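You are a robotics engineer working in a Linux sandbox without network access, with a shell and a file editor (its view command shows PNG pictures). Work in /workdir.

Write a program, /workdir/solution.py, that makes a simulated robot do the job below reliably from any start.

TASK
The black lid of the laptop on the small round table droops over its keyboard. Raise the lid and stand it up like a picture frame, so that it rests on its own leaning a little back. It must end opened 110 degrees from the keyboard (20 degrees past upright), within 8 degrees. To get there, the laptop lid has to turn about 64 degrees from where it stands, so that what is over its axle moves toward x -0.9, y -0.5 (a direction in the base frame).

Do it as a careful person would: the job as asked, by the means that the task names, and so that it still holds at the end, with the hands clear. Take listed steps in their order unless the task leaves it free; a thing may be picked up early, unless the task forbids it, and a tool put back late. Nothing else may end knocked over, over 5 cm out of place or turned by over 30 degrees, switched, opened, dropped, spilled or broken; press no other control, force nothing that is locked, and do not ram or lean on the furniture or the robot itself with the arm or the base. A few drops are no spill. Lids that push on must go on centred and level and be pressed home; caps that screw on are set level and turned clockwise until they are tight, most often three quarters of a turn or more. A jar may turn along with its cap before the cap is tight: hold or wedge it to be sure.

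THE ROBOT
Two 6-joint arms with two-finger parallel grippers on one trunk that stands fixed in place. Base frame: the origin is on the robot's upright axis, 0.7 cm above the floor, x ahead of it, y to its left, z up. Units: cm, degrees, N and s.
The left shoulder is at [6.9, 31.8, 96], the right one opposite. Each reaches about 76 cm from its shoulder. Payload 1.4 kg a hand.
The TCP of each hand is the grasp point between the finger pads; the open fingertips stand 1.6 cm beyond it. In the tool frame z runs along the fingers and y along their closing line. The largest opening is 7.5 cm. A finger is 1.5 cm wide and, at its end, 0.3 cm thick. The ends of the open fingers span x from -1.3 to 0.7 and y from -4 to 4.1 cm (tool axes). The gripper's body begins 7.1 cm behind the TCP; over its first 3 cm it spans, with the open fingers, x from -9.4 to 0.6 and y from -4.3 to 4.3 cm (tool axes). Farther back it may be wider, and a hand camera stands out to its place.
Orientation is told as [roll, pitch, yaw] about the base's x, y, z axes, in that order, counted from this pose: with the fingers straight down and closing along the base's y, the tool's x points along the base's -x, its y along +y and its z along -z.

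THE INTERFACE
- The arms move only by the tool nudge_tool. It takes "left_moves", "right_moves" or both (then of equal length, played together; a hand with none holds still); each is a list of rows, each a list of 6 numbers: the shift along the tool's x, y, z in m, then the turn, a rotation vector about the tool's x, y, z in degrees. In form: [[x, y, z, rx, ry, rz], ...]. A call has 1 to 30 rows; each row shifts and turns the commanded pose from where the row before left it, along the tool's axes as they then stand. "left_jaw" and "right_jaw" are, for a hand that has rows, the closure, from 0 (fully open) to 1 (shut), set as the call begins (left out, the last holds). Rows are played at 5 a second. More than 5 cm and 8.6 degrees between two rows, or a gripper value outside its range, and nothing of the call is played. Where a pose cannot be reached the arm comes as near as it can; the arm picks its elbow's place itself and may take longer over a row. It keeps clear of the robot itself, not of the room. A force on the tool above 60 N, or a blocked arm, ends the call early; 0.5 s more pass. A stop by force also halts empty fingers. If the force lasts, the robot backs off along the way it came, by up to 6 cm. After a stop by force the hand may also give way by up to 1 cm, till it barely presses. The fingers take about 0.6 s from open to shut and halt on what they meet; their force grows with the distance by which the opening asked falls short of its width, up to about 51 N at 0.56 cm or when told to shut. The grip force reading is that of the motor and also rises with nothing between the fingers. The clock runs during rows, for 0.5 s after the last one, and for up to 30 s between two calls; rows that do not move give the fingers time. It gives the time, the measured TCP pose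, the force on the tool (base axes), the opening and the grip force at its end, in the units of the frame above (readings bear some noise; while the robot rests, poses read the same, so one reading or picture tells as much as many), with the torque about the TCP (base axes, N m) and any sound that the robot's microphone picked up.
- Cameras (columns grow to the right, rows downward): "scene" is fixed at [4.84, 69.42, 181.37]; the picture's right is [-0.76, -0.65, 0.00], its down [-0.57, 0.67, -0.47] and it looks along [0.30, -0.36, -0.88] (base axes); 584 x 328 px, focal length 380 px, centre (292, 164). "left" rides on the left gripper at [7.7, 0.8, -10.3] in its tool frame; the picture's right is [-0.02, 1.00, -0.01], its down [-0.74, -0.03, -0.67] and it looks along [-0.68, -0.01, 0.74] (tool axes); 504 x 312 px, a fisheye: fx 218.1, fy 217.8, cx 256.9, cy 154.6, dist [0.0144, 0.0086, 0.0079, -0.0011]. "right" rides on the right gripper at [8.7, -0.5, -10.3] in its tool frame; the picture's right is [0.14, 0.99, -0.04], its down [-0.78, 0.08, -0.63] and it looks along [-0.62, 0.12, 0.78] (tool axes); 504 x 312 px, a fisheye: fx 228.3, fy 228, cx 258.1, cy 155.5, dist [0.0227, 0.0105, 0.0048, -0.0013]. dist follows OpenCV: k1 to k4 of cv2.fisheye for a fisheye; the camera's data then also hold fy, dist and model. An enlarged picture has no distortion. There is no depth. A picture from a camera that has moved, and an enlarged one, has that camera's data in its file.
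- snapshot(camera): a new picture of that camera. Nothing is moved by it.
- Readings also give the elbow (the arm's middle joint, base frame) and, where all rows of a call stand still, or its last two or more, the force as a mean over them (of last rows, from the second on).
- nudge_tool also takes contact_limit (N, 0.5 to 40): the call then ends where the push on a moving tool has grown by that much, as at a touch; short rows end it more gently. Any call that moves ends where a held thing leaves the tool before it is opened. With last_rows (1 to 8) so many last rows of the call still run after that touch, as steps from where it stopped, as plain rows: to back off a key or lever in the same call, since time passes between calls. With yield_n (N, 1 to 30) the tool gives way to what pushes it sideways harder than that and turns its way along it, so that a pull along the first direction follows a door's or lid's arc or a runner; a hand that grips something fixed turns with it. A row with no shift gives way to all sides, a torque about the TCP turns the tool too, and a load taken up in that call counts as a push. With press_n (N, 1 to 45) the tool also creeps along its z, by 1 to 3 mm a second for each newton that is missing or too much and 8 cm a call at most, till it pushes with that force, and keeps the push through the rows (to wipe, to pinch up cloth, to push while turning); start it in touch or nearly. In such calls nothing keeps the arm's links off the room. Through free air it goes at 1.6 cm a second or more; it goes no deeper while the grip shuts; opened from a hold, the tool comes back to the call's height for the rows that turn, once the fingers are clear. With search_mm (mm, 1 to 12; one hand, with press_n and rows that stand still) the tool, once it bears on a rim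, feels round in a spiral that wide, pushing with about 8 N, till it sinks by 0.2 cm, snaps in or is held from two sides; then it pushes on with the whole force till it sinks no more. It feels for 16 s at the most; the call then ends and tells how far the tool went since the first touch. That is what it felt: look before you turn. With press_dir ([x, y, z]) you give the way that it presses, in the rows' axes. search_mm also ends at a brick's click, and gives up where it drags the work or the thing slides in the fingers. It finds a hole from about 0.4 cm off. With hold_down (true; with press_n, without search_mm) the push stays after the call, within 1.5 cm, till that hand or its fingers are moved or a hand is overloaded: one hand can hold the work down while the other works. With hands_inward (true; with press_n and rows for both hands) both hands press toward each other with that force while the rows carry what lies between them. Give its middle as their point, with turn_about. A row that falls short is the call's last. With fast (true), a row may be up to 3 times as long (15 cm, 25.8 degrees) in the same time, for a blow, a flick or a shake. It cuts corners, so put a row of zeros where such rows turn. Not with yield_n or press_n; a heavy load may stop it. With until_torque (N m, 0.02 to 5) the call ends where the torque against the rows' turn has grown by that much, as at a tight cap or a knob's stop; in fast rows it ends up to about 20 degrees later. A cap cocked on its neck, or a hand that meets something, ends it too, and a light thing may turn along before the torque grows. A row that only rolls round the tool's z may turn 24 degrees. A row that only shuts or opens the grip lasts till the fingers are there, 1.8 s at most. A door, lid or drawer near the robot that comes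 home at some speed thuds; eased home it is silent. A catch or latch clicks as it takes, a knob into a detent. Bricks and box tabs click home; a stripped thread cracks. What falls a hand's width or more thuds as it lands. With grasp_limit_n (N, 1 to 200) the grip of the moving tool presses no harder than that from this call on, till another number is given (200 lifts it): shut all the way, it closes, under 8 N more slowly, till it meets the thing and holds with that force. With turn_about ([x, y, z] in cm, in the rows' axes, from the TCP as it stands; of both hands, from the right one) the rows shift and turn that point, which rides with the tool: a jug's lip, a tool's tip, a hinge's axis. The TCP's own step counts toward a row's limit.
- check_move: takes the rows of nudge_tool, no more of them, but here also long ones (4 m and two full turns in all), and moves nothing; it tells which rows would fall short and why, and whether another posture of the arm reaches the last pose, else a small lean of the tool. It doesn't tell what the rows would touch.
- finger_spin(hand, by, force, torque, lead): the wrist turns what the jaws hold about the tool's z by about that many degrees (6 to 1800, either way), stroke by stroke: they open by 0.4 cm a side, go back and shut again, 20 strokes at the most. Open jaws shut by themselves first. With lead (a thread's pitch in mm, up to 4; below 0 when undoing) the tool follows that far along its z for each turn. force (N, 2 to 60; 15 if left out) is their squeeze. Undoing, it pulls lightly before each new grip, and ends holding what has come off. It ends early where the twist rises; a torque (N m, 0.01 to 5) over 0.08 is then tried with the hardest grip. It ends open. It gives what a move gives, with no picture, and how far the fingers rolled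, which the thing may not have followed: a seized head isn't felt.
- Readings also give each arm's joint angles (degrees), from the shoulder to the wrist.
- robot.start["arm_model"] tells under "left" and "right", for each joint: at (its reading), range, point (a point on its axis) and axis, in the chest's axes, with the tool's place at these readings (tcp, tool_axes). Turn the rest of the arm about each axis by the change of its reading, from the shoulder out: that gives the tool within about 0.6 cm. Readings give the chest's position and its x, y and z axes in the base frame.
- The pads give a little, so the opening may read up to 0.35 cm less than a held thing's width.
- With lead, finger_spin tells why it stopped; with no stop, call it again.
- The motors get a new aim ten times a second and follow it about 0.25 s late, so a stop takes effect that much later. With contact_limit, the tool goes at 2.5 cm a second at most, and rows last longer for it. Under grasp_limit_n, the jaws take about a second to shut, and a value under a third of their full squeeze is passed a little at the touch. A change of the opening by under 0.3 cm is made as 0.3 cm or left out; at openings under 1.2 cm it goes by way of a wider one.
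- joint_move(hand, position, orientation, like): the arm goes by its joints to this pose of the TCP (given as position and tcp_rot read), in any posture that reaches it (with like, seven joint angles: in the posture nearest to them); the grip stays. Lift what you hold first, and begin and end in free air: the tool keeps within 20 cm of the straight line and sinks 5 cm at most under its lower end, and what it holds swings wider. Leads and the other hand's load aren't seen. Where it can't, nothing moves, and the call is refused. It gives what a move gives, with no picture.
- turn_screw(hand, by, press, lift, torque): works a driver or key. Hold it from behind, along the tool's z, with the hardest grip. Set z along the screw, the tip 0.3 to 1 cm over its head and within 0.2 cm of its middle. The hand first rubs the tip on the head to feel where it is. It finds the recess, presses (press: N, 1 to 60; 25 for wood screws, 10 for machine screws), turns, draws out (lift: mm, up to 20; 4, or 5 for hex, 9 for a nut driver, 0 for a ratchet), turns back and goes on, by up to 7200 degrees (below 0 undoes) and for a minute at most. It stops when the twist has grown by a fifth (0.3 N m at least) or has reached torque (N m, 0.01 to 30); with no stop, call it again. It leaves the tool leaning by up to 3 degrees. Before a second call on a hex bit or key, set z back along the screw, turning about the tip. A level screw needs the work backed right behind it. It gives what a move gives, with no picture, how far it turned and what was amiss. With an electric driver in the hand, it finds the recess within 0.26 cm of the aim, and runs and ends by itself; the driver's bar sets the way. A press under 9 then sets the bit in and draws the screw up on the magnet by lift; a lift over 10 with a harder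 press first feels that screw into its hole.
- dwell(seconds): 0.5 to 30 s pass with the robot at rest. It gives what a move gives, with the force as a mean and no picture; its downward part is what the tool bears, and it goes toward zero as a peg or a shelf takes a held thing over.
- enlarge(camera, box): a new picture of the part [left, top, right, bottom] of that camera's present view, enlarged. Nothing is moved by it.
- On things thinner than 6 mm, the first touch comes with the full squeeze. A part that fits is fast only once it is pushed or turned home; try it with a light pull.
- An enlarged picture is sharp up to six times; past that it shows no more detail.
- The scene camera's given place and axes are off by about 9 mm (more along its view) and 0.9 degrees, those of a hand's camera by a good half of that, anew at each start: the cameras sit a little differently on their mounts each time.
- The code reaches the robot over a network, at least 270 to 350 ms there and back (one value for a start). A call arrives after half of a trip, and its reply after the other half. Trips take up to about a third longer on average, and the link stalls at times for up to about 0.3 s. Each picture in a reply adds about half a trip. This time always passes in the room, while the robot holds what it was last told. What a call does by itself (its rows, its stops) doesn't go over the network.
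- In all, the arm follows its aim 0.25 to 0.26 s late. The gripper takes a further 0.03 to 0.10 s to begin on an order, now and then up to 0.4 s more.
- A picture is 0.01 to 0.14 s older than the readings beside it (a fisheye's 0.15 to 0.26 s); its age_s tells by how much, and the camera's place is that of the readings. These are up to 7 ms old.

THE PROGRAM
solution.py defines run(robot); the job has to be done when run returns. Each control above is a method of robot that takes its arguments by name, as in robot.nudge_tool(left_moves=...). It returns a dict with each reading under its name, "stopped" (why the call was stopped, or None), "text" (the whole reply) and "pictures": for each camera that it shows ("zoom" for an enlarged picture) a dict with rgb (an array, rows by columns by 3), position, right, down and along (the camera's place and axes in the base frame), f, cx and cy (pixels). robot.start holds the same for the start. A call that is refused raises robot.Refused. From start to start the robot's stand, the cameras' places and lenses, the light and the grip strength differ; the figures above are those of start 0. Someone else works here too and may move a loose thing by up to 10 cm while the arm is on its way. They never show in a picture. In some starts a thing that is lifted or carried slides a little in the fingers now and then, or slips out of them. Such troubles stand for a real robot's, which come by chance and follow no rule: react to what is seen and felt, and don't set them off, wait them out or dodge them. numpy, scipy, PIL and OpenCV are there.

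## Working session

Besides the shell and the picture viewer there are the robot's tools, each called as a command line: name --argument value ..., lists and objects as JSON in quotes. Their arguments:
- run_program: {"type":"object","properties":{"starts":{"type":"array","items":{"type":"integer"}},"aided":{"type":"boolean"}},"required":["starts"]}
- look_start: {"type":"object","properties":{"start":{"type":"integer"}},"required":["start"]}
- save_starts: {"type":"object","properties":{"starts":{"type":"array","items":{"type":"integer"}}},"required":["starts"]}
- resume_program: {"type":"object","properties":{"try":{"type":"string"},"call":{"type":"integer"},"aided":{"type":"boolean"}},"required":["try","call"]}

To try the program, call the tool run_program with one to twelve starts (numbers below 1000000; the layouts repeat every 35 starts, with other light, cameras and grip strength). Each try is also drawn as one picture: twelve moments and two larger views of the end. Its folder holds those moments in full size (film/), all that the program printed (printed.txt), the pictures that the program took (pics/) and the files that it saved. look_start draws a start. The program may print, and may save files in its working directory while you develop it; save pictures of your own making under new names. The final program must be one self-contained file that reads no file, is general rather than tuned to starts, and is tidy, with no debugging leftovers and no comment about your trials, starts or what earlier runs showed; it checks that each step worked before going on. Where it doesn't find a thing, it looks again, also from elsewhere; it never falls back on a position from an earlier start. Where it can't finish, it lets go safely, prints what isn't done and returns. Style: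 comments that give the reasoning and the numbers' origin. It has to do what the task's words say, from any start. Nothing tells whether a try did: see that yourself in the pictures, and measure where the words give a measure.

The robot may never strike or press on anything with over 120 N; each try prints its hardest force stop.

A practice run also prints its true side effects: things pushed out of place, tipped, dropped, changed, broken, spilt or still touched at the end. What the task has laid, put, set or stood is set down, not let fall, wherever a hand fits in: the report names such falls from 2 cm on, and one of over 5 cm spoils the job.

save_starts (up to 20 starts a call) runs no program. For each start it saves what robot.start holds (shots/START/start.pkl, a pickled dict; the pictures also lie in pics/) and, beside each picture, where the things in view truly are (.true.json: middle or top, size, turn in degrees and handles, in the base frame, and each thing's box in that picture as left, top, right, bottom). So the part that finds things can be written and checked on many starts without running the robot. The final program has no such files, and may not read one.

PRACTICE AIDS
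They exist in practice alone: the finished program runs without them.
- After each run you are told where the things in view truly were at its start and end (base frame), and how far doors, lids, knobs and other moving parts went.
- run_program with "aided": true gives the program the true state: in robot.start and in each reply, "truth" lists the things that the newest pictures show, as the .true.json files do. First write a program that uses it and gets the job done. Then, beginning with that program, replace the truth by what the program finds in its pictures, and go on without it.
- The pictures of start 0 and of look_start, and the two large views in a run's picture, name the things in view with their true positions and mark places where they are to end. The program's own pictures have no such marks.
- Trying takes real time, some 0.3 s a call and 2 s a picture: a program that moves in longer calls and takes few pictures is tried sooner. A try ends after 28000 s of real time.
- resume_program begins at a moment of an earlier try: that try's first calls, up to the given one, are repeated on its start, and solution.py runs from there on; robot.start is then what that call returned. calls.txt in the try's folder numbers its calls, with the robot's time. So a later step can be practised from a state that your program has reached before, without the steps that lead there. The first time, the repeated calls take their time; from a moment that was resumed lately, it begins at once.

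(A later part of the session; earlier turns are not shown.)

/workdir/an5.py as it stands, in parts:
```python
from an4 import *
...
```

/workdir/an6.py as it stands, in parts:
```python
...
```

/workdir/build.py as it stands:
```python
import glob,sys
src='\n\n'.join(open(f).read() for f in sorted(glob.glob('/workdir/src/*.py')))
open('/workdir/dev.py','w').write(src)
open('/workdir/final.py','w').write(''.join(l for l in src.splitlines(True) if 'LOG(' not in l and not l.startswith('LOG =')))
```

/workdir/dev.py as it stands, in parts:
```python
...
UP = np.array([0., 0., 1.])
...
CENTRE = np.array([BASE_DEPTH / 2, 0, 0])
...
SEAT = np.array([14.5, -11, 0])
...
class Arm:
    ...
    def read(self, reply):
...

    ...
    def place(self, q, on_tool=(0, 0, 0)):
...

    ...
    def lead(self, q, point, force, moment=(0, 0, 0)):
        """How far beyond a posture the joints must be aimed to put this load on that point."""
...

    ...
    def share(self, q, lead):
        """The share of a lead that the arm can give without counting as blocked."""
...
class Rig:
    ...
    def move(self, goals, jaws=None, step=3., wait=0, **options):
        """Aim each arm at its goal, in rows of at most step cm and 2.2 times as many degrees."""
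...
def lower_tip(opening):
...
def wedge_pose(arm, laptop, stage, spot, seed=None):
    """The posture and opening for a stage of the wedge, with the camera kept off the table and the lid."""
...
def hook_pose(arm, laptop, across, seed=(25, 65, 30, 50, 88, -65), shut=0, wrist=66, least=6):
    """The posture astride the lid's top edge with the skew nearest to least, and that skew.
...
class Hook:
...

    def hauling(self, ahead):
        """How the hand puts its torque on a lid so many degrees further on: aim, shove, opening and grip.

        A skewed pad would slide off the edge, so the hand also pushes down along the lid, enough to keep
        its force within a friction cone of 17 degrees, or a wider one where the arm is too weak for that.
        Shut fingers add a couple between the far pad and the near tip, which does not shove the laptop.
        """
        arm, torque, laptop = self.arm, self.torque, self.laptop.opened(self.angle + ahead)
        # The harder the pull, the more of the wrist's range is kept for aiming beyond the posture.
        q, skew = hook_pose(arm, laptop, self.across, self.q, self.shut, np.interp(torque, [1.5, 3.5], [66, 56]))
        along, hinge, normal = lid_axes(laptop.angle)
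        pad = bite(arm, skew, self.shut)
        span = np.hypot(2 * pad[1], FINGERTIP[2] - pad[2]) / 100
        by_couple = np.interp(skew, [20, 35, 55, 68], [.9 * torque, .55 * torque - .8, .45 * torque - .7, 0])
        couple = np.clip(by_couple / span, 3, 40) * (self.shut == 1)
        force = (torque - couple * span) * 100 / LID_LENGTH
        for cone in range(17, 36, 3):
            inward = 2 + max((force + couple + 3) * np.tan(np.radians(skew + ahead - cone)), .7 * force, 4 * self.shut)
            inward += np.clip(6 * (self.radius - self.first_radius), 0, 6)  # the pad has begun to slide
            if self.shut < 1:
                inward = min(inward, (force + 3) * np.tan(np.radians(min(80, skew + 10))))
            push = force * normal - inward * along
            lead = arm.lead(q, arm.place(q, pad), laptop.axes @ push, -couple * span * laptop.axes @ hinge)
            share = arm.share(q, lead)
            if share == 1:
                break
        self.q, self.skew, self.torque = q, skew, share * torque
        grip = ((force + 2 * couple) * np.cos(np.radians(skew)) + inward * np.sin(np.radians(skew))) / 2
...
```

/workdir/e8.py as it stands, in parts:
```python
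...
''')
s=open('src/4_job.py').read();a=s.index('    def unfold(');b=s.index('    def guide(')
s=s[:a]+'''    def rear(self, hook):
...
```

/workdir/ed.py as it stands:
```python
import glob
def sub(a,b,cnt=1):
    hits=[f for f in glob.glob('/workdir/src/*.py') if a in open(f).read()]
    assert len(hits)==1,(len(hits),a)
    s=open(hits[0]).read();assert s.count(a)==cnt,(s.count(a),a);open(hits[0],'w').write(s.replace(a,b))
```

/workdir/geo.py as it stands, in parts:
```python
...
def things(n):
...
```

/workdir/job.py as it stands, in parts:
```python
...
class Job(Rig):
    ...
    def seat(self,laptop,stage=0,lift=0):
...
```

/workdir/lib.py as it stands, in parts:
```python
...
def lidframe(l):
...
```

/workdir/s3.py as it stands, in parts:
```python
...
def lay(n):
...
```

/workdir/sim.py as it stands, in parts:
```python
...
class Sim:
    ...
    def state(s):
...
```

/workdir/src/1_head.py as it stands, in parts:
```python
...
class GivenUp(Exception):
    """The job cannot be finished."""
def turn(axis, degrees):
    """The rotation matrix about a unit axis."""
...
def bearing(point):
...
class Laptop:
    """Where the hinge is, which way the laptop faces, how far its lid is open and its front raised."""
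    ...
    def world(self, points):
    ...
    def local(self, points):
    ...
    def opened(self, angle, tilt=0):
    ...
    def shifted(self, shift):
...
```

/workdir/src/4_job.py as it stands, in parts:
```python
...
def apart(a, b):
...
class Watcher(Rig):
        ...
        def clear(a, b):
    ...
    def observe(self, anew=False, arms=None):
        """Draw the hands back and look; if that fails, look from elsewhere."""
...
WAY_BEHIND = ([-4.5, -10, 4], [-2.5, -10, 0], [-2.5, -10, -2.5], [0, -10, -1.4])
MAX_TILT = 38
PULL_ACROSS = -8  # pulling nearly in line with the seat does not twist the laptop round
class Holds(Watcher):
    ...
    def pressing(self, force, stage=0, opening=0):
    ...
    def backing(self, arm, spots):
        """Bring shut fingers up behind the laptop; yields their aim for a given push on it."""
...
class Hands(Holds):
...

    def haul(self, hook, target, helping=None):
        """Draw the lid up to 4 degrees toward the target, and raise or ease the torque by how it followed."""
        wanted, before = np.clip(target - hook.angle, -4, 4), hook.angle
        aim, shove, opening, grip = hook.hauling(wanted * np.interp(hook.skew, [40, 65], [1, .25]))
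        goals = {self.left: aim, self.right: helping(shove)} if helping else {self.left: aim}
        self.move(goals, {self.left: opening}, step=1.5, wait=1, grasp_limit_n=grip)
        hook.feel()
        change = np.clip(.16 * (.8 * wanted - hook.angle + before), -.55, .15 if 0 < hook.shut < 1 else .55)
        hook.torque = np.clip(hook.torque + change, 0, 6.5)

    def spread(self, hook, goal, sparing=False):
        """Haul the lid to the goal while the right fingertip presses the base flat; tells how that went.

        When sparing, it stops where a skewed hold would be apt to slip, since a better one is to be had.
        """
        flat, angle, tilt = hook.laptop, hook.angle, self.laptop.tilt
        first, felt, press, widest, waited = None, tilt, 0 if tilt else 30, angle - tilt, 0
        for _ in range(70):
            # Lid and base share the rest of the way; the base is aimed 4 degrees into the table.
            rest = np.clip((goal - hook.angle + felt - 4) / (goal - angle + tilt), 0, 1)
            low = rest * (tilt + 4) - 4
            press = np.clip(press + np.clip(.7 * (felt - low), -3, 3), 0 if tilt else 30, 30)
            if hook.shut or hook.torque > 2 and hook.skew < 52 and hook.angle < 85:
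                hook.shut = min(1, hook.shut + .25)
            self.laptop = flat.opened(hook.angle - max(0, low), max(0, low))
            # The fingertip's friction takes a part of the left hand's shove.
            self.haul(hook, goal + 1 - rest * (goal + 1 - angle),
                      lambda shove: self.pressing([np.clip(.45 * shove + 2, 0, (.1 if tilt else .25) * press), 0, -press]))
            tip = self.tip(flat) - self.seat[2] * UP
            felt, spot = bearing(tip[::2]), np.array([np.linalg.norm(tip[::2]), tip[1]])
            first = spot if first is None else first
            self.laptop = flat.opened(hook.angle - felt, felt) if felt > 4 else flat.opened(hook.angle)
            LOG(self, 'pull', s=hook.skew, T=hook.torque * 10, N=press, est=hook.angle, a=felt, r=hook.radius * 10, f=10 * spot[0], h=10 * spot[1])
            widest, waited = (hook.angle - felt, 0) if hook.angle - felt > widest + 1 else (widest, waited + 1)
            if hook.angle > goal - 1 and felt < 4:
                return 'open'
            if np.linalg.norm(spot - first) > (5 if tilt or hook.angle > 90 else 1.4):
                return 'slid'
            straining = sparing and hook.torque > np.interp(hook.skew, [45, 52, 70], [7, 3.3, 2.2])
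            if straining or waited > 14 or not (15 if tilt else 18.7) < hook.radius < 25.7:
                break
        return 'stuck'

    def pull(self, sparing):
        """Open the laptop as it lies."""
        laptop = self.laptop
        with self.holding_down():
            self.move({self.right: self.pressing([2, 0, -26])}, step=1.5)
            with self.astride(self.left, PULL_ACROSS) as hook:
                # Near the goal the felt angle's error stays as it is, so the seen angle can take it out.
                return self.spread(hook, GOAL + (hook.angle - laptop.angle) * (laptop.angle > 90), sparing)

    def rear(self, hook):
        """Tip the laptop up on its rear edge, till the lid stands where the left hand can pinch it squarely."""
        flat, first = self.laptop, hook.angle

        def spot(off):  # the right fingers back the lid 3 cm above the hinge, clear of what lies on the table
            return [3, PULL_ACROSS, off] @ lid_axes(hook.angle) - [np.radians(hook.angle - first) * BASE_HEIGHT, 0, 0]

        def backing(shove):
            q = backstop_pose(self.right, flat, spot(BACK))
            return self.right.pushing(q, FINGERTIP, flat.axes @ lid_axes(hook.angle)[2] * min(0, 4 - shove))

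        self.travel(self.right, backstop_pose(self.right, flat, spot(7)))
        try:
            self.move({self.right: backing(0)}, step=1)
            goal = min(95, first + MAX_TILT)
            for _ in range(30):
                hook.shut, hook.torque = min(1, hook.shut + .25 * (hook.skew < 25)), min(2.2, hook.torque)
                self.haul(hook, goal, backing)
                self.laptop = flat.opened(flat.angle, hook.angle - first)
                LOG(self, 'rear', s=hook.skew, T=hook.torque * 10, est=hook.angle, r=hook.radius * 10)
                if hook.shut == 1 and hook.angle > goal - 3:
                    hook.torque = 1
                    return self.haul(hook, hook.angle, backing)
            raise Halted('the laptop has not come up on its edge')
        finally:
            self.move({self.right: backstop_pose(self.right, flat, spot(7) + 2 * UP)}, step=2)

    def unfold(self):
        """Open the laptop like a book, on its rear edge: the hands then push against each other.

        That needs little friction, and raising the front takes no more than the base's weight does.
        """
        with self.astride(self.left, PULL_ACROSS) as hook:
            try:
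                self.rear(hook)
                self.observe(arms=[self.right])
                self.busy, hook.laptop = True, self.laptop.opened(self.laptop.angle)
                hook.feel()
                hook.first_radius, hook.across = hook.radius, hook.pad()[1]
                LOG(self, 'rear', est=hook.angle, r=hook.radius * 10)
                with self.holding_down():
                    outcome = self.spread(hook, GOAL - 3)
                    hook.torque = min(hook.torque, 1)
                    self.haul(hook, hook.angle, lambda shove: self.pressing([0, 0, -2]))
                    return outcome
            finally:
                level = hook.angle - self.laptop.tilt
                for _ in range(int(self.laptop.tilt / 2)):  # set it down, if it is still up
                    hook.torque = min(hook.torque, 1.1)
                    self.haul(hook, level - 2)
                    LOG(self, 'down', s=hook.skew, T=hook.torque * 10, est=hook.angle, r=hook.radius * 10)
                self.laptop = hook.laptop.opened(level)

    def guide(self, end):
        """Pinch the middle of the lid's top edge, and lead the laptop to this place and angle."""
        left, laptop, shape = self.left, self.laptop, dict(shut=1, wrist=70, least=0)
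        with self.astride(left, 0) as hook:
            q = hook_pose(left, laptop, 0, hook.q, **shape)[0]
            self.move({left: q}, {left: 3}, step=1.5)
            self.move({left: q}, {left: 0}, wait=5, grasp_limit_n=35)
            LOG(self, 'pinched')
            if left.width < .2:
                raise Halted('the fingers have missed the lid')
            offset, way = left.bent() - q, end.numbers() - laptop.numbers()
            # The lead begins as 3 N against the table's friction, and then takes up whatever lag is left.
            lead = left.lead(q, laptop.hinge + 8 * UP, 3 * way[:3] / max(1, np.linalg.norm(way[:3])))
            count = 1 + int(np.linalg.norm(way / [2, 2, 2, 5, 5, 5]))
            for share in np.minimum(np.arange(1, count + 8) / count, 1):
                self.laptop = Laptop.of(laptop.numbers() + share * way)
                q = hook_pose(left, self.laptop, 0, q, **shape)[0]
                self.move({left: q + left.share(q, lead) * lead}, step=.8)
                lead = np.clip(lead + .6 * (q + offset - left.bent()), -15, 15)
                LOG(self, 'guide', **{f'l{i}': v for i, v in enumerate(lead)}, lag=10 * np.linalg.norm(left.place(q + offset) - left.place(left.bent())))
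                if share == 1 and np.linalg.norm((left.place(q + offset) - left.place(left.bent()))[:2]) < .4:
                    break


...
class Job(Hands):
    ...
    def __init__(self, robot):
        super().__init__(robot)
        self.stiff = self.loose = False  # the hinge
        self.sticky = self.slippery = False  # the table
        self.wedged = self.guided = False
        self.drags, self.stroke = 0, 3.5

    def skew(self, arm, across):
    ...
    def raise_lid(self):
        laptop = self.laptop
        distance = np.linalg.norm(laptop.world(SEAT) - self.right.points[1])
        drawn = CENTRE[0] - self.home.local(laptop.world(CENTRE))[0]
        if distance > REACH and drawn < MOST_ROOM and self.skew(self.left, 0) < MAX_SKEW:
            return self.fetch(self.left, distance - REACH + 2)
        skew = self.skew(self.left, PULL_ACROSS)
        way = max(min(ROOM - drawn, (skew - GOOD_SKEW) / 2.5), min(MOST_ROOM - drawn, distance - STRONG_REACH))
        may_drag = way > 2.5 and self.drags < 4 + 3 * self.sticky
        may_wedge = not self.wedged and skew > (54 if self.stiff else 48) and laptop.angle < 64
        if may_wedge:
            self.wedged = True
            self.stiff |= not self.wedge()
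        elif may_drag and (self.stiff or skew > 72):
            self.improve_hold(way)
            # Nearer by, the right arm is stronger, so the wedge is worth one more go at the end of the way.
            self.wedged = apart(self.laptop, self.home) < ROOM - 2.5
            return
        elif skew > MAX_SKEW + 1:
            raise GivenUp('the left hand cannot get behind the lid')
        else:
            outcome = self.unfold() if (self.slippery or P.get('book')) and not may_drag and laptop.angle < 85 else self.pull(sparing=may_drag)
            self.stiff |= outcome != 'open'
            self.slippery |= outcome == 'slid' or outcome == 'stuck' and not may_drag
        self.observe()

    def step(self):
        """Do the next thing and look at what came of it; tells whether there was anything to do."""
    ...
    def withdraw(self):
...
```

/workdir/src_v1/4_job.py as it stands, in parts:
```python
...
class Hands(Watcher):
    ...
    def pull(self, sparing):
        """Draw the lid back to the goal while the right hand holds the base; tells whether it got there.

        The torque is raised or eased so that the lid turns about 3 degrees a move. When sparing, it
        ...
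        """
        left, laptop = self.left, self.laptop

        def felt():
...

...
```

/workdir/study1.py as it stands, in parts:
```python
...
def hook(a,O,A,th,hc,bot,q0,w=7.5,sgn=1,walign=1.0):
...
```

```bash
cd /workdir && python an6.py 'runs/039_*'
```

```text
039_start34 65(-13 1)7 > 69(-13 1)7 sk 46 r0 204 [] T 20
039_start34 69(-13 1)7 > 110(-13 1)8 sk 42 r0 200 [4, 0, 0, -3, -4] T 38
039_start42 11(-26 4)-8 > 94(-26 4)-9 sk 64 r0 236 [2, 1, 1, 1, 0] T 65
039_start42 94(-26 4)-9 > 94(-26 4)-9 sk 23 r0 222 [] T 65
039_start44 64(-21 -2)2 > 103(-22 -2)5 sk 31 r0 209 [8, 9, 12, 13, 17] T 18
039_start44 103(-22 -2)5 > 106(-23 -2)5 sk 14 r0 214 [] T 12
039_start45 59(-11 1)-3 > 60(-21 1)-6 sk 53 r0 221 [-8, -12, -12, -23, -23] T 35
039_start45 60(-21 1)-6 > 60(-30 3)-5 sk 42 r0 189 [27, 4, 4] T 13
039_start46 71(1 0)2 > 95(1 0)2 sk 64 r0 247 [8, 6, 8, 7] T 14
039_start46 95(1 0)2 > 113(1 0)2 sk 26 r0 204 [3, 6] T 0
039_start51 60(-10 -3)18 > 59(-9 -4)16 sk 45 r0 241 [] T 10
039_start51 56(-11 -3)13 > 104(-13 -3)15 sk 62 r0 237 [-2, 1, 6, 6, 11] T 60
039_start53 68(0 1)1 > 112(3 1)6 sk 67 r0 242 [8, 10, 10, 10, 11] T 52
039_start54 41(-21 -2)4 > 108(-21 -2)4 sk 44 r0 199 [1, 2, 1, 1, 1] T 15
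039_start57 61(-11 0)8 > 61(-12 0)10 sk 52 r0 218 [] T 15
039_start57 57(-11 0)11 > 57(-11 0)11 sk 54 r0 262 [] T 0
039_start58 55(-12 0)-4 > 55(-19 0)-8 sk 53 r0 221 [-4, -5, -15, -15] T 27
039_start58 55(-19 0)-8 > 56(-26 1)-13 sk 45 r0 204 [-4, -6] T 21
039_start68 67(1 2)-1 > 71(-1 2)28 sk 70 r0 242 [6, 3, 8, -110, -110] T 45
039_start68 70(-3 0)25 > 81(-4 1)27 sk 42 r0 242 [-5, -4, 0] T 63
039_start69 65(0 0)0 > 110(1 0)2 sk 69 r0 240 [7, 8, 9, 9, 8] T 36
```

```bash
cd /workdir && for s in 51 57; do n=$(grep -n '^pull' runs/039_start$s/log.txt | head -1 | cut -d: -f1); sed -n "$((n-4)),$((n+6))p" runs/039_start$s/log.txt | cut -c1-130; python an5.py 039_start$s $((n-1)) $((n+4)) | tail -7 | cut -c1-150; done
```

```text
drag d 84 s 49 H 6 D 0 rise 0 w7.5 0.0 F [-1.  6.  6.] [11. -2.  1.]
off  w7.5 0.0 F [ 1. -0. -3.] [ 6. -1.  3.]
sight 60(-10 -3)18 err [ 0.6 -0.4 -1.   0.4 -0.8] shares [0.55 0.76]
straddled skew 45 est 62 r 241 w7.5 0.0 F [2. 2. 3.] [-2. -5. 28.]
pull j4 40 s 38 T 0 sh 100 est 62 r 240 f -28 h -1 z -2 w7.5 0.0 F [ 6. -3.  2.] [ 0. -5. 30.]
pull j4 43 s 35 T 0 sh 100 est 62 r 238 f -28 h -1 z -1 w7.5 0.0 F [ 2.  1. -1.] [-3. -4. 31.]
pull j4 46 s 38 T 5 sh 100 est 62 r 239 f -29 h -0 z -1 w7.5 0.0 F [ 9. -1.  1.] [-5. -4. 30.]
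pull j4 48 s 39 T 10 sh 100 est 63 r 239 f -29 h 0 z -1 w7.5 0.0 F [14. -1.  1.] [-6. -5. 32.]
off  w7.5 0.0 F [10. -7.  3.] [-3. -1.  3.]
sight 59(-9 -4)16 err [ 0.8 -0.3 -1.  -0.2  0.5] shares [0.47 0.74]
wedge s 340 heave 0 sh 100 lag 67 f -33 h 12 z 8 w0.0 1.6 F [-2.  1.  2.] [-5.  1.  4.]
86 Ltip 5 -13 18 z 4 -7 -5 y 9 3 3 F -2 -2 1 |R 6 -14 -1 F 2 4 -31 | pull j4 43 s 35 T 0 sh 100 est 62 r 238 f -28 h -1
87 Ltip 5 -13 18 z 4 -7 -6 y 9 3 3 F -9 0 -1 |R 6 -13 -1 F 5 4 -30 | pull j4 46 s 38 T 5 sh 100 est 62 r 239 f -29 h -0
88 Ltip 5 -13 17 z 5 -7 -6 y 9 3 3 F -14 -1 -1 |R 6 -13 -1 F 5 5 -32 | pull j4 48 s 39 T 10 sh 100 est 63 r 239 f -29 h 0
89 Ltip 6 -13 18 z 5 -6 -6 y 9 3 4 F -4 3 1 |R 5 -13 1 F 10 0 -6 | 
90 Ltip 6 -13 18 z 5 -6 -6 y 9 3 4 F 10 -5 0 |R 6 -13 0 F 6 2 -4 | 
91 Ltip 7 -11 20 z 5 -6 -6 y 9 3 4 F 2 -1 0 |R 6 -13 0 F 4 1 -3 | 
92 Ltip 4 -7 25 z 5 -6 -6 y 9 3 4 F -11 5 -3 |R 6 -13 0 F 3 1 -3 | off 
drag d 53 s 50 H 9 D 0 rise 0 w7.5 0.0 F [ 2. 10.  8.] [ 3. -3. 18.]
off  w7.5 0.0 F [-4.  2. -3.] [ 3. -3. 16.]
sight 61(-11 0)8 err [ 0.2  0.5 -0.2 -0.6 -0.3] shares [0.8  0.83]
straddled skew 52 est 60 r 218 w7.5 0.0 F [-2.  6. -1.] [-8. -5. 31.]
pull j4 59 s 49 T 0 sh 100 est 60 r 218 f -19 h -12 z -0 w7.5 0.0 F [ 7. -3. -0.] [-8. -4. 33.]
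pull j4 61 s 50 T 6 sh 100 est 60 r 218 f -20 h -11 z -1 w7.5 0.0 F [ 7. -2.  0.] [-11.  -2.  34.]
pull j4 64 s 50 T 10 sh 100 est 60 r 218 f -19 h -10 z -1 w7.5 0.0 F [11. -5.  0.] [-8. -4. 32.]
pull j4 67 s 50 T 15 sh 100 est 60 r 219 f -18 h -9 z 1 w7.5 0.0 F [12. -3.  1.] [-10.  -3.  33.]
off  w7.5 0.0 F [-4.  2. -2.] [-1. -0.  3.]
sight 61(-12 0)10 err [ 0.3  0.4 -0.2 -0.5 -0.3] shares [0.81 0.85]
straddled skew 51 est 61 r 222 w7.5 0.0 F [10. -8.  3.] [-12.  -2.  32.]
84 Ltip 2 -10 15 z 4 -5 -8 y 9 1 4 F -7 0 -0 |R 4 -12 -2 F 10 5 -34 | pull j4 61 s 50 T 6 sh 100 est 60 r 218 f -20 h -1
85 Ltip 2 -9 15 z 4 -5 -8 y 9 1 4 F -12 1 -0 |R 4 -12 -2 F 6 6 -32 | pull j4 64 s 50 T 10 sh 100 est 60 r 218 f -19 h -
86 Ltip 2 -10 15 z 4 -5 -8 y 9 1 4 F -13 -1 -1 |R 4 -12 -2 F 9 6 -33 | pull j4 67 s 50 T 15 sh 100 est 60 r 219 f -18 h -
87 Ltip 3 -10 16 z 4 -5 -8 y 9 1 4 F -6 4 -0 |R 3 -11 -0 F 0 0 -1 | 
88 Ltip 3 -9 16 z 4 -5 -8 y 9 1 4 F -5 4 -1 |R 3 -12 -1 F 2 0 -1 | 
89 Ltip 3 -9 16 z 4 -5 -8 y 9 1 4 F -3 1 0 |R 3 -12 -1 F 1 0 -1 | 
90 Ltip 1 -5 24 z 4 -5 -8 y 9 1 4 F 4 -1 2 |R 3 -12 -1 F 1 1 -3 | off 
```

```bash
cd /workdir && cat > e9.py <<'E'
from ed import sub
sub("def hauling(self, ahead):","def hauling(self, ahead, backed):")
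sub('''which does not shove the laptop.
''','''which does not shove the laptop.
        So much shove as the other hand answers (backed) is left in, though.
''')
sub('''        couple = np.clip(by_couple / span, 3, 40)''','''        by_couple = min(max(by_couple, .9 * min(1, torque)), torque - backed * LID_LENGTH / 100)
        couple = np.clip(by_couple / span, 3, 40)''')
sub("def haul(self, hook, target, helping=None):","def haul(self, hook, target, helping=None, backed=0):")
sub("[40, 65], [1, .25]))","[40, 65], [1, .25]), backed)")
sub("goal = min(95, first + MAX_TILT)","goal = min(84, first + MAX_TILT)")
sub("MAX_TILT = 38","MAX_TILT = 35")
sub(".25 * (hook.skew < 25))",".25 * (hook.angle > goal - 12))")
sub("hook.torque = 1\n","hook.torque = .6\n")
s=open('src/4_job.py').read();a=s.index('    def spread(');b=s.index('    def pull(')
s=s[:a]+'''    def spread(self, hook, goal, sparing=False):
        """Haul the lid to the goal while the right fingertip presses the base flat; tells if it got there.

        When sparing, it stops where a skewed hold would be apt to slip, since a better one is to be had.
        """
        flat, angle, tilt = hook.laptop, hook.angle, self.laptop.tilt
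        spots, felt, press, widest, waited = [], tilt, 0 if tilt else 30, angle - tilt, 0
        for _ in range(70):
            # Lid and base share the rest of the way; the base is aimed 4 degrees into the table.
            rest = np.clip((goal - hook.angle + felt - 4) / (goal - angle + tilt), 0, 1)
            low = rest * (tilt + 4) - 4
            press = np.clip(press + np.clip(.7 * (felt - low), -3, 3), 0 if tilt else 30, 30)
            if hook.shut or hook.torque > P.get('st', 2) and hook.skew < 52 and hook.angle < P.get('sa', 85):
                hook.shut = min(1, hook.shut + .25)
            self.laptop = flat.opened(hook.angle - max(0, low), max(0, low))
            # The fingertip's friction takes a part of the left hand's shove.
            self.haul(hook, goal + 1 - rest * (goal + 1 - angle),
                      lambda shove: self.pressing([np.clip(.45 * shove + 2, 0, (.1 if tilt else .25) * press), 0, -press]),
                      backed=min(25, press) * np.sin(np.radians(self.laptop.tilt)))
            tip = self.tip(flat) - self.seat[2] * UP
            felt = bearing(tip[::2])
            spots.append([np.linalg.norm(tip[::2]), tip[1]])
            self.laptop = flat.opened(hook.angle - felt, felt) if felt > 4 else flat.opened(hook.angle)
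            LOG(self, 'pull', s=hook.skew, T=hook.torque * 10, N=press, est=hook.angle, a=felt, r=hook.radius * 10, f=10 * spots[-1][0], h=10 * spots[-1][1])
            widest, waited = (hook.angle - felt, 0) if hook.angle - felt > widest + 1 else (widest, waited + 1)
            if hook.angle > goal - 1 and felt < 4:
                return True
            # A laptop that slides takes the fingertip along, and its lid's edge does not rise as it comes nearer.
            dragged = np.hypot(max(spots)[0] - spots[-1][0], spots[0][1] - tip[1]) > (5 if tilt or hook.angle > 90 else 1.4)
            sinking = not tilt and hook.angle < min(85, angle + 20) and hook.radius < hook.first_radius - .8
            straining = sparing and hook.torque > np.interp(hook.skew, [45, 52, 70], [7, 3.3, 2.2])
            if dragged or sinking or straining or waited > 14 or not 17 < hook.radius < LID_LENGTH + 3.5:
                break
        return False

'''+s[b:]
open('src/4_job.py','w').write(s)
sub('''        else:
            outcome = self.unfold() if (self.slippery or P.get('book')) and not may_drag and laptop.angle < 85 else self.pull(sparing=may_drag)
            self.stiff |= outcome != 'open'
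            self.slippery |= outcome == 'slid' or outcome == 'stuck' and not may_drag
        self.observe()
''','''        elif self.failures > 3:
            raise GivenUp('the hinge is too stiff for the hold that the hands can get')
        elif self.failures % 2 != P.get('book', 0) and not may_drag and laptop.angle < 78:
            self.unfold()
        else:
            self.stiff |= not self.pull(sparing=may_drag)
        self.observe()
        self.failures += not (may_wedge or may_drag) and self.laptop.angle < laptop.angle + 3 + 4 * apart(self.laptop, laptop)
''')
sub('''        self.stiff = self.loose = False  # the hinge
        self.sticky = self.slippery = False  # the table
        self.wedged = self.guided = False
        self.drags, self.stroke = 0, 3.5
''','''        self.stiff = self.loose = self.sticky = False  # the hinge, the hinge, the table
        self.wedged = self.guided = False
        self.drags, self.failures, self.stroke = 0, 0, 3.5
''')
sub('''                    outcome = self.spread(hook, GOAL - 3)
''','''                    self.spread(hook, GOAL - 3)
''')
sub('''                    return outcome
''','')
E
python e9.py; python try2.py "R(10,0,tau=4.3,mut=.17,pad=.45,P=dict(book=1))" "rear|pull|off|down" | cut -c1-150 | sed -n '9,60p' | awk 'NR<6 || NR%2==0'
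```

```text
rear s 30 T 14 est 75 r 204 w7.5| th 58.0 d(-12.9 0.5) yaw 5.2 tilt 18.8 f0>lid [-8 -1 -3] rf0>lid [10 1 -3]
rear s 28 T 10 est 81 r 198 w6.3| th 58.0 d(-13.2 0.9) yaw 7.7 tilt 27.4 f0>lid [-6 -1 -2] rf0>lid [8 2 -2]
rear s 24 T 5 est 86 r 196 w4.8| th 58.0 d(-13.7 1.0) yaw 8.5 tilt 33.3 f0>lid [-4 -0 -1] rf0>lid [4 1 -0]
rear s 24 T 3 est 86 r 200 w3.5| th 58.0 d(-13.7 0.8) yaw 7.5 tilt 31.7 f0>lid [-4 -1 -1] rf0>lid [3 1 -0]
rear s 25 T 0 est 87 r 199 w2.2| th 58.0 d(-13.8 0.8) yaw 7.2 tilt 33.1 f0>lid [-8 -1 -4] f1>lid [7 -0 2] rf0>lid [2 1 -0]
rear est 98 r 192 w0.6| th 58.0 d(-12.6 0.2) yaw 2.4 tilt 42.2 f0>lid [-13 -2 -4] f1>lid [14 1 2]
pull s 11 T 5 N 6 est 96 a 39 r 194 f 150 h -110 w1.5| th 58.0 d(-12.6 0.2) yaw 2.3 tilt 41.6 f0>lid [-10 -0 -2] f1>lid [5 1 3] rf1>base [4 1 -5]
pull s 12 T 13 N 8 est 97 a 39 r 194 f 150 h -109 w1.5| th 58.0 d(-12.6 0.2) yaw 2.4 tilt 41.7 f0>lid [-11 -0 -4] f1>lid [4 1 2] rf1>base [7 1 -7]
pull s 12 T 17 N 11 est 98 a 40 r 194 f 150 h -108 w1.3| th 58.1 d(-12.8 0.3) yaw 2.6 tilt 42.4 f0>lid [-13 0 -5] f1>lid [3 1 2] rf1>base [9 2 -10]
pull s 12 T 20 N 16 est 98 a 40 r 194 f 150 h -108 w1.3| th 58.1 d(-12.9 0.3) yaw 2.7 tilt 42.9 f0>lid [-15 1 -6] f1>lid [3 0 2] rf1>base [12 1 -12]
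pull s 13 T 24 N 20 est 98 a 40 r 194 f 150 h -108 w1.4| th 58.1 d(-12.8 0.3) yaw 2.7 tilt 42.7 f0>lid [-17 1 -7] f1>lid [3 0 2] rf1>base [15 1 -15]
pull s 13 T 28 N 25 est 98 a 40 r 195 f 150 h -108 w1.5| th 58.2 d(-12.8 0.3) yaw 2.7 tilt 42.5 f0>lid [-20 0 -9] f1>lid [3 0 2] rf1>base [17 1 -18]
pull s 14 T 30 N 29 est 99 a 35 r 194 f 152 h -111 w1.3| th 65.2 d(-12.0 0.3) yaw 2.6 tilt 37.2 f0>lid [-20 -0 -10] f1>lid [4 1 1] rf1>base [17 -2 -19
pull s 11 T 25 N 30 est 104 a 17 r 194 f 159 h -112 w0.5| th 89.0 d(-10.0 0.4) yaw 2.7 tilt 18.5 f0>lid [-38 -7 -14] f1>lid [26 6 7] rf1>base [10 -2 -
pull s 8 T 24 N 30 est 106 a 1 r 195 f 160 h -116 w0.5| th 107.4 d(-9.7 0.5) yaw 3.8 tilt 1.3 f0>lid [-49 -7 -17] f1>lid [40 8 14] rf1>base [3 -2 -22]
off  w7.5| th 109.6 d(-10.7 0.7) yaw 4.2 tilt 0.0 
ok 10,0 t4.3 p0.45 m0.17 |W 58(-1 0)-1|D-2 58(-11 -0)2|U 110(-11 1)4|G 110(-4 -0)0| tilt 45  
```

```bash
cd /workdir && time python try2.py "[R(n,1) for n in (0,7,10,12,18,2,3,6,9,13,14,15,16,19,20,21,22,24)]" | cut -c1-260
```

```text
FAIL 0,1 t2.7 p0.87 m0.18 |L+0 46(-3 -0)0|L+0 46(-12 -0)-0|L+0 46(-16 -1)-0|P 47(-19 -0)1|P 48(-21 -0)3|U 55(-122 -21)-52| tilt 177 Llink1>lid:7 Not done: the laptop has slid too far to go on safely
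FAIL 7,1 t4.5 p0.87 m0.47 |L+0 46(-4 -0)-3|L+1 47(-12 -0)-5|L+1 47(-18 0)-4|P 59(-18 0)-2|P 59(-18 0)-3|U 82(-17 0)-2|D-4 82(-20 1)-1|P 96(-22 1)4|P 97(-22 1)4|P 97(-22 1)4|P 98(-22 1)4| tilt 34  Not done: the hinge is too stiff for the hold that the hands can
ok 10,1 t3.1 p0.36 m0.2 |W 60(0 0)-0|D-2 60(-10 -1)2|W 60(-10 -1)2|P 106(-13 -1)5|G 106(-3 0)2| tilt 0  
ok 12,1 t2.4 p0.46 m0.22 |W 62(-0 -0)-0|D+0 62(-8 -1)1|P 63(-10 -1)2|P 108(-10 -1)1|G 108(-2 -0)0| tilt 0  
ok 18,1 t3.2 p0.38 m0.18 |W 56(-1 0)-2|D+2 56(-7 -0)2|D-2 56(-12 -1)5|P 56(-14 -1)5|U 109(-12 -1)3|G 109(-4 -1)-1| tilt 46  
ok 2,1 t4.8 p0.65 m0.3 |W 62(-0 0)-0|P 62(-0 0)-0|D-4 63(-11 -1)-1|P 106(-11 -1)-0|G 106(-2 -0)-1| tilt 2  
ok 3,1 t2.2 p0.46 m0.25 |W 67(-0 0)-1|P 112(-0 0)-1| tilt 0  
ok 6,1 t4 p0.35 m0.39 |P 65(-0 0)0|D-4 65(-9 -1)1|P 107(-10 0)5|G 107(-1 0)1| tilt 3  
ok 9,1 t3.6 p0.87 m0.25 |L+0 64(-5 -0)-1|L+0 64(-14 -0)-1|L+0 65(-20 -1)-1|P 104(-22 -0)3|P 109(-22 -0)4|G 109(-4 -0)-0| tilt 3  
ok 13,1 t0.58 p0.82 m0.2 |W 66(0 -0)0|P 108(0 -0)0| tilt 0  
ok 14,1 t3.7 p0.52 m0.2 |W 58(-0 -0)-0|D+0 58(-9 -1)2|D-4 58(-12 -1)1|P 65(-14 -1)1|U 109(-11 -1)1|G 109(-4 -0)-1|G 109(-4 -0)-2|G 109(-4 -1)-3| tilt 35  
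ok 15,1 t1.2 p0.89 m0.26 |W 71(-1 0)-1|P 113(-1 0)-2| tilt 0  
ok 16,1 t1.4 p0.75 m0.44 |W 61(0 -0)-0|D+2 59(-5 -0)3|D-2 58(-10 -2)3|W 66(-10 -2)3|P 106(-10 -2)3|G 106(-1 0)1| tilt 1  
ok 19,1 t3.6 p0.63 m0.57 |L+0 47(-4 -1)-2|L+1 47(-12 -0)-1|L+1 47(-18 -0)-2|P 110(-18 -0)0|G 110(-2 1)1| tilt 2 Rcam>lid:6 
ok 20,1 t2.3 p0.46 m0.3 |W 69(-0 -0)-0|P 111(-0 -0)-0| tilt 0  
ok 21,1 t0.92 p0.6 m0.6 |W 72(-0 0)-0|P 110(-0 0)0| tilt 0  
ok 22,1 t3.6 p0.43 m0.42 |W 62(-0 0)-0|D+0 62(-8 -1)3|D-4 62(-12 -1)3|P 111(-12 -1)3|G 111(-2 1)1| tilt 2  
ok 24,1 t3.1 p0.39 m0.19 |W 55(-1 -0)-2|D-2 55(-10 -1)1|P 56(-13 -1)1|U 109(-10 0)6|G 109(-3 -0)0| tilt 48 base>small parts box:10 
real	1m30.314s
user	2m50.780s
sys	0m0.295s
```

```bash
cd /workdir && cat > an7.py <<'E'
from s3 import *
import os
for n in eval(sys.argv[1]):
    if not os.path.exists(f'shots/{n}'):continue
    l,r,L=lay(n);T=things(n);o=''
    for k,t in T.items():
        if 'centre' in t:
            c=L.local(t['centre'])
            if abs(c[2])<6 and c[1]<14 and np.hypot(c[0]-1,c[1]-6)<34 and 'laptop' not in k and 'key' not in k: o+=f' {k[:14]}({c[0]:.0f},{c[1]:.0f})y{(t.get("yaw",0)-L.yaw+90)%180-90:.0f}'+(str(np.round(t['size'],1)) if n==0 else '')
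    print(n,'D%.0f'%np.linalg.norm(L.world(SEAT)-r.points[1]),o)
E
python an7.py "(0,7,9,19,35,77,79,89,1,2,3,4,5,6,8,10)"; cat top.py | head -30
```

```text
0 D86  small screwdri(-24,8)y86[ 1.  1. 14.]
7 D88  small screwdri(-24,8)y-62
9 D89  small screwdri(-25,6)y-41
19 D88  small screwdri(-29,6)y-12
35 D86  small screwdri(-24,8)y86
77 D88  small screwdri(-24,8)y-62
79 D89  small screwdri(-25,6)y-41
89 D88  small screwdri(-29,6)y-12
1 D62  adapter lead(11,-21)y16 small screwdri(-24,7)y75 usb cable(21,-9)y16
2 D59  adapter lead(11,-21)y15 small screwdri(-23,9)y71 usb adapter(16,-23)y22 usb cable(20,-10)y15
3 D62  adapter lead(11,-21)y16 usb adapter(16,-23)y22 small screwdri(-19,-5)y-60 usb cable(19,-10)y16
4 D65  small screwdri(-23,7)y-83 adapter lead(11,-21)y8
5 D65  small screwdri(-26,9)y-41
6 D65  small screwdri(-26,9)y81 adapter lead(11,-21)y5 usb cable(20,-9)y5
8 D63  adapter lead(11,-21)y16 small screwdri(-17,-2)y-24 usb cable(24,-8)y16
10 D68  small screwdri(-26,10)y-80 adapter lead(11,-21)y6
import pickle,numpy as np,dev,cv2,sys
from scipy.spatial.transform import Rotation as Rot
def top(d,L,c='right',k=6):
    i=list(d['views']).index(c);slip=d['slips'][i];pv=d['views'][c][0]
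    f,h=np.mgrid[38:-14:-1/k,20:-34:-1/k];P=L.world(np.dstack([f,h,f*0-1]))
    P=(P-pv-slip[3:6])@Rot.from_rotvec(slip[:3],degrees=True).as_matrix()+pv
    im=np.nan_to_num(dev.colours(d['pics'][c],P));im=(255*(im/255)**.7).astype(np.uint8)
    cv2.rectangle(im,(int((20-14.8)*k),int((38-22.9)*k)),(int(34.8*k),38*k),(0,255,0),1);return im
if __name__=='__main__':
    rows=[]
    for r in sys.argv[1:]:
        D=[d for d in pickle.load(open(f'runs/{r}/data.pkl','rb')) if len(d['views'])==3];L=dev.Laptop.of(D[1]['fit'])
        rows.append(np.hstack([top(d,L) for d in (D[1],D[-2],D[-1])]))
    cv2.imwrite('pics/v.png',np.vstack(rows)[...,::-1])
```

```bash
cd /workdir && cat > s7.py <<'E'
import build
from s3 import *
for n,d in((0,17),(9,17),(9,20),(34,11)):
  for tw in(0,-12,-24):
    l,r,H=lay(n);c=H.world(CENTRE+[-d,-.15*d,0]);L=Laptop(c-turn(UP,H.yaw+tw)@CENTRE,H.yaw+tw,46);o=''
    for f,h in((14.5,-11),(17,-11),(19.5,-11),(19.5,-12.5)):
        S_=np.array([f,h,0]);q=wedge_pose(r,L,0,S_)[0];r.joints=q;p=r.place(q,lower_tip(0));lead=r.lead(q,p,L.axes@[4,0,-40]);sh=r.share(q,lead)
        o+=f'|D{np.linalg.norm(L.world(S_)-r.points[1]):.0f} e{np.linalg.norm(p-L.world(S_)):.1f} N{40*sh:.0f} T{1+.4*sh*f:.1f} '
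    corner=max(np.linalg.norm(H.local(L.world(p))[:2]-[1,6]) for p in([0,-14.8,0],[23,-14.8,0]))
    print(n,d,tw,o,'skew',[round(hook_pose(l,L.opened(a),-8,wrist=w)[1]) for a,w in((46,66),(46,56),(64,56),(90,56))],'corner%.0f'%corner)
E
python s7.py
```

```text
0 17 0 |D70 e0.5 N21 T4.0 |D72 e1.1 N19 T4.2 |D74 e1.8 N18 T4.5 |D74 e1.7 N18 T4.5  skew [35, 39, 27, 11] corner29
0 17 -12 |D68 e0.0 N23 T4.3 |D70 e0.1 N21 T4.6 |D72 e0.4 N19 T4.7 |D71 e0.3 N19 T4.7  skew [39, 44, 30, 11] corner29
0 17 -24 |D66 e0.0 N21 T4.0 |D67 e0.0 N21 T4.6 |D69 e0.0 N20 T4.9 |D68 e0.0 N21 T5.1  skew [41, 47, 32, 12] corner29
9 17 0 |D73 e1.0 N19 T3.8 |D75 e1.7 N17 T3.9 |D77 e2.7 N16 T4.1 |D77 e2.5 N16 T4.1  skew [38, 43, 30, 12] corner29
9 17 -12 |D70 e0.0 N20 T3.9 |D72 e0.4 N18 T4.1 |D74 e1.0 N17 T4.3 |D74 e0.8 N17 T4.3  skew [41, 47, 33, 13] corner29
9 17 -24 |D68 e0.0 N19 T3.8 |D70 e0.0 N19 T4.2 |D72 e0.0 N18 T4.5 |D71 e0.0 N19 T4.7  skew [42, 48, 34, 14] corner29
9 20 0 |D70 e0.4 N21 T4.0 |D72 e0.9 N19 T4.2 |D74 e1.5 N17 T4.3 |D74 e1.4 N18 T4.5  skew [35, 40, 28, 12] corner32
9 20 -12 |D68 e0.0 N22 T4.2 |D70 e0.0 N21 T4.6 |D72 e0.2 N19 T4.7 |D71 e0.1 N19 T4.7  skew [39, 45, 31, 13] corner32
9 20 -24 |D66 e0.0 N20 T3.9 |D67 e0.0 N20 T4.4 |D69 e0.0 N20 T4.9 |D68 e0.0 N20 T4.9  skew [40, 47, 33, 15] corner32
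34 11 0 |D59 e0.0 N28 T5.1 |D61 e0.0 N27 T5.6 |D63 e0.0 N26 T6.1 |D63 e0.0 N27 T6.3  skew [71, 71, 48, 21] corner25
34 11 -12 |D57 e0.0 N26 T4.8 |D59 e0.0 N25 T5.2 |D61 e0.0 N25 T5.9 |D60 e0.0 N26 T6.1  skew [72, 72, 49, 18] corner26
34 11 -24 |D55 e0.0 N23 T4.3 |D57 e0.0 N23 T4.9 |D58 e0.0 N23 T5.5 |D57 e0.0 N24 T5.7  skew [69, 70, 48, 16] corner26
```

```bash
cd /workdir && python try2.py "R(0,1)" "rear|pull|off|down" | cut -c1-160 | sed -n '4,60p' | awk 'NR<12 || NR%2==0'
```

```text
pull s 34 T 3 N 30 est 48 a -0 r 213 f 135 h -117 w7.5| th 46.5 d(-16.2 -0.6) yaw 0.1 tilt 0.0 f0>lid [-3 1 3] rf1>base [3 1 -23]
pull s 33 T 8 N 30 est 48 a -0 r 213 f 135 h -117 w7.5| th 46.5 d(-16.2 -0.6) yaw 0.1 tilt 0.0 f0>lid [-6 0 4] rf1>base [3 1 -23]
pull s 33 T 13 N 30 est 48 a -0 r 213 f 135 h -118 w7.5| th 46.6 d(-16.2 -0.6) yaw 0.1 tilt 0.0 f0>lid [-9 1 4] rf1>base [4 1 -24]
pull s 33 T 18 N 30 est 48 a -0 r 212 f 136 h -117 w7.5| th 46.7 d(-16.4 -0.6) yaw 0.3 tilt 0.0 f0>lid [-11 1 3] rf1>base [5 1 -24]
pull s 33 T 17 N 30 est 52 a -0 r 203 f 139 h -118 w7.5| th 47.0 d(-18.1 -0.5) yaw 0.7 tilt 0.0 f0>lid [-11 1 2] rf1>base [5 -0 -23]
pull s 30 T 18 N 30 est 54 a -0 r 198 f 139 h -117 w7.5| th 47.2 d(-18.9 -0.4) yaw 0.9 tilt 0.0 f0>lid [-10 1 6] rf1>base [5 1 -23]
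off  w7.5| th 47.3 d(-18.9 -0.4) yaw 0.9 tilt 0.0 rf1>base [4 0 -23]
pull s 30 T 4 N 30 est 49 a -0 r 215 f 138 h -117 w7.5| th 47.3 d(-18.9 -0.4) yaw 1.0 tilt 0.0 f0>lid [-3 1 4] rf1>base [3 2 -25]
pull s 29 T 9 N 30 est 49 a -0 r 215 f 138 h -117 w7.5| th 47.4 d(-18.9 -0.4) yaw 1.0 tilt 0.0 f0>lid [-6 1 4] rf1>base [4 2 -25]
pull s 29 T 14 N 30 est 49 a -0 r 215 f 138 h -117 w7.5| th 47.5 d(-18.9 -0.4) yaw 1.1 tilt 0.0 f0>lid [-9 1 4] rf1>base [5 2 -25]
pull s 29 T 19 N 30 est 49 a -0 r 215 f 138 h -117 w7.5| th 47.6 d(-18.9 -0.4) yaw 1.1 tilt 0.0 f0>lid [-11 0 4] rf1>base [6 1 -26]
pull s 30 T 19 N 30 est 52 a -0 r 207 f 141 h -117 w7.5| th 47.9 d(-20.3 -0.3) yaw 2.1 tilt 0.0 f0>lid [-12 1 3] rf1>base [5 -0 -25]
off  w7.5| th 48.3 d(-21.3 -0.3) yaw 2.5 tilt 0.0 rf1>base [5 0 -25]
rear s 24 T 3 est 54 r 217 w7.5| th 48.5 d(-22.2 -0.5) yaw 0.1 tilt 0.0 f0>lid [-3 0 3] rf1>lid [1 0 -1]
rear s 22 T 10 est 56 r 215 w7.5| th 48.5 d(-22.7 -0.5) yaw 0.1 tilt 0.7 f0>lid [-6 -0 4] rf1>lid [4 0 -4]
rear s 21 T 15 est 59 r 215 w7.5| th 48.6 d(-23.1 -0.3) yaw 1.2 tilt 3.7 f0>lid [-8 -1 3] rf1>lid [9 1 -7]
rear s 18 T 16 est 65 r 216 w7.5| th 48.7 d(-23.3 -0.2) yaw 2.1 tilt 9.1 f0>lid [-9 -1 1] rf1>lid [10 1 -7]
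rear s 15 T 16 est 71 r 218 w7.5| th 48.8 d(-23.6 -0.1) yaw 2.9 tilt 15.5 f0>lid [-9 -2 -0] rf1>lid [10 2 -7]
rear s 12 T 15 est 78 r 220 w6.0| th 48.8 d(-24.1 -0.1) yaw 3.6 tilt 22.2 f0>lid [-8 -2 -1] rf0>lid [5 1 -3] rf1>lid [4 0 -1]
rear s 10 T 17 est 83 r 222 w2.8| th 48.9 d(-24.7 0.1) yaw 5.6 tilt 26.8 f0>lid [-8 -2 -3] rf0>lid [10 1 -4]
rear est 61 r 228 w1.8| th 50.5 d(-30.9 -1.3) yaw -0.1 tilt 6.6 f0>lid [-27 0 19] f1>lid [20 -0 -27]
pull s 14 T 12 N 1 est 65 a 4 r 212 f 145 h -115 w1.4| th 52.3 d(-34.1 -1.5) yaw -3.9 tilt 0.7 f0>lid [-29 3 8] f1>lid [27 -2 -6]
pull s 12 T 16 N 1 est 69 a 3 r 213 f 146 h -115 w1.3| th 52.3 d(-34.2 -1.5) yaw -3.9 tilt 4.4 f0>lid [-45 3 12] f1>lid [44 -2 -10]
pull s 11 T 19 N 2 est 73 a 6 r 211 f 148 h -114 w1.3| th 52.5 d(-35.0 -1.3) yaw -2.0 tilt 6.8 f0>lid [-51 1 18] f1>lid [50 -0 -16] rf1>base [1 -0 -3]
pull s 11 T 22 N 6 est 75 a 5 r 208 f 146 h -113 w1.4| th 53.0 d(-36.2 -1.0) yaw -0.6 tilt 6.1 f0>lid [-52 1 31] f1>lid [49 0 -27] rf1>base [2 -0 -7]
pull s 11 T 25 N 10 est 79 a 4 r 203 f 144 h -113 w1.4| th 53.6 d(-37.8 -0.7) yaw 0.1 tilt 4.6 f0>lid [-55 0 33] f1>lid [50 0 -27] rf1>base [3 0 -10]
pull s 7 T 14 N 8 est 95 a -1 r 206 f 149 h -116 w1.1| th 55.0 d(-39.2 -0.5) yaw -0.2 tilt 16.2 f0>lid [-51 0 8] f1>lid [53 -0 -5]
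pull s 5 T 3 N 6 est 109 a -9 r 206 f 148 h -123 w1.3| th 55.1 d(-42.3 -1.1) yaw 2.5 tilt 22.5 f0>lid [-30 -1 1] f1>lid [32 1 4]
FAIL 0,1 t2.7 p0.87 m0.18 |L+0 46(-3 -0)0|L+0 46(-12 -0)-0|L+0 46(-16 -1)-0|P 47(-19 -0)1|P 48(-21 -0)3|U 55(-122 -21)-52| tilt 177 Llink1>lid:7 Not done: the l
```

```bash
cd /workdir && cat > e10.py <<'E'
from ed import sub
sub("goal = min(84, first + MAX_TILT)","goal = first + min(84 - flat.angle, MAX_TILT)")
sub('''                if hook.shut == 1 and hook.angle > goal - 3:
                    hook.torque = .6
                    return self.haul(hook, hook.angle, backing)
''','''                if hook.shut == 1 and hook.angle > goal - 3:
                    hook.torque, left = 1, self.left
                    q = hook_pose(left, flat.opened(hook.angle), hook.across, hook.q, **SQUARE)[0]
                    lead = left.lead(q, left.place(q), -3 * UP, -.7 * flat.axes[:, 1])
                    return self.move({left: q + lead, self.right: backing(0)}, {left: 0}, wait=4, grasp_limit_n=35)
''')
sub("MAX_TILT = 35\n","MAX_TILT = 35\nSQUARE = dict(shut=1, wrist=70, least=0)  # a lightly loaded pinch, with the pads flat on the lid\n")
sub("left, laptop, shape = self.left, self.laptop, dict(shut=1, wrist=70, least=0)","left, laptop = self.left, self.laptop")
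sub("**shape)","**SQUARE)",2)
sub('''        for cone in range(17, 36, 3):
            inward = 2 + max((force + couple + 3) * np.tan(np.radians(skew + ahead - cone)), .7 * force, 4 * self.shut)
            inward += np.clip(6 * (self.radius - self.first_radius), 0, 6)  # the pad has begun to slide
''','''        for cone in np.arange(np.interp(skew, [40, 60], [P.get('c', 17), P.get('c2', 17)]), 36, 3):
            least = np.interp(laptop.angle, [65, 85], [P.get('fl', 1), 1]) * max(.7 * force, 4 * self.shut)
            inward = 2 + max((force + couple + 3) * np.tan(np.radians(skew + ahead - cone)), least)
            inward += np.clip(P.get('g', 6) * (self.radius - self.first_radius), 0, P.get('gm', 6))  # the pad has begun to slide
''')
sub("[.9 * torque, .55 * torque - .8, .45 * torque - .7, 0]","[.9 * torque, .55 * torque - P.get('k', .8), .45 * torque - P.get('k2', .7), 0]")
E
python e10.py; cat > bench.py <<'E'
from try2 import *
import collections
def case(i):
    g=np.random.default_rng(i);B=i%3==0
    n=int(g.choice([0,7,9,19] if B else [1,4,5,8,10,11,12,17,18,23,24,33,34]));O,f,h,th=lidframe(things(n)['laptop lid'])
    d=g.uniform(16,20) if B else 11*(i%3==1);O=O-d*f-.15*d*h;th=th if B else g.uniform(55,64) if d else g.uniform(65,70)
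    m=.15*4.2**g.uniform()
    return dict(n=n,seed=i,at=(O[0],O[1],dev.bearing(f),th),tau=g.uniform(2,4.1 if B else 4.8) if d else g.uniform(1,3),pad=g.uniform(.35,.9),mut=m,mu=min(.5,m*g.uniform(.8,1.2)),fr=g.uniform(.8,1.8))
def b(a):
    P,i=a;dev.P.clear();dev.P.update(P);k=case(i);s=Sim(**k);e=np.random.default_rng(i).normal(size=5)
    dev.find_table=lambda p:np.r_[s.O[:2],74];j=dev.Job(s)
    j.laptop=dev.Laptop(s.O+e[:3]*[.5,.5,.4],k['at'][2]+e[3],k['at'][3]+e[4]);j.home=j.laptop.shifted([11,0,0]);j.busy=True
    try:
        j.withdraw();j.pull(False)
    except dev.Halted: pass
    th,x,y,yaw,t=s.state();d=np.hypot(x,y)
    return 'o' if th>95 and d<5 else 's' if d>1.5 else 'p' if th>k['at'][3]+10 else 'x'
if __name__=='__main__':
    I=eval(sys.argv[2]) if len(sys.argv)>2 else range(60)
    with mp.Pool(2) as p:
        for P in eval(sys.argv[1]):
            r=p.map(b,[(P,i) for i in I]);print(P,r.count('o'),' '.join(''.join(x for x,i in zip(r,I) if i%3==k) for k in range(3)),flush=True)
E
time python bench.py "[{},dict(st=.5),dict(st=.5,fl=0),dict(st=.5,fl=0,c=28,g=8,gm=12),dict(st=.5,fl=0,c=28,g=8,gm=12,k=0,k2=.3),dict(st=.5,fl=0,c=34,c2=22,g=8,gm=12,k=0,k2=.3)]"
```

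```text
{} 38 sososxooossoosooosso soooosossooososssooo oooooososoooosopopoo
{'st': 0.5} 43 oooooooooosoosooosso soooosossoossosssooo oooooososoooosooopoo
{'st': 0.5, 'fl': 0} 43 oooooooooosoosooosso soooosossoossosssooo oooooososoooosooopoo
{'st': 0.5, 'fl': 0, 'c': 28, 'g': 8, 'gm': 12} 47 ooooooooooooooooooso soooosossooososssooo oooooososooopsoooooo
{'st': 0.5, 'fl': 0, 'c': 28, 'g': 8, 'gm': 12, 'k': 0, 'k2': 0.3} 44 ooooooooooooooooooso soooosossooososssooo oooooososooxpspoxooo
{'st': 0.5, 'fl': 0, 'c': 34, 'c2': 22, 'g': 8, 'gm': 12, 'k': 0, 'k2': 0.3} 44 ooooooooooooooooooso xoooosossooososssooo oooooososooxpsxoxooo
real	7m59.290s
user	14m50.676s
sys	0m0.520s
```

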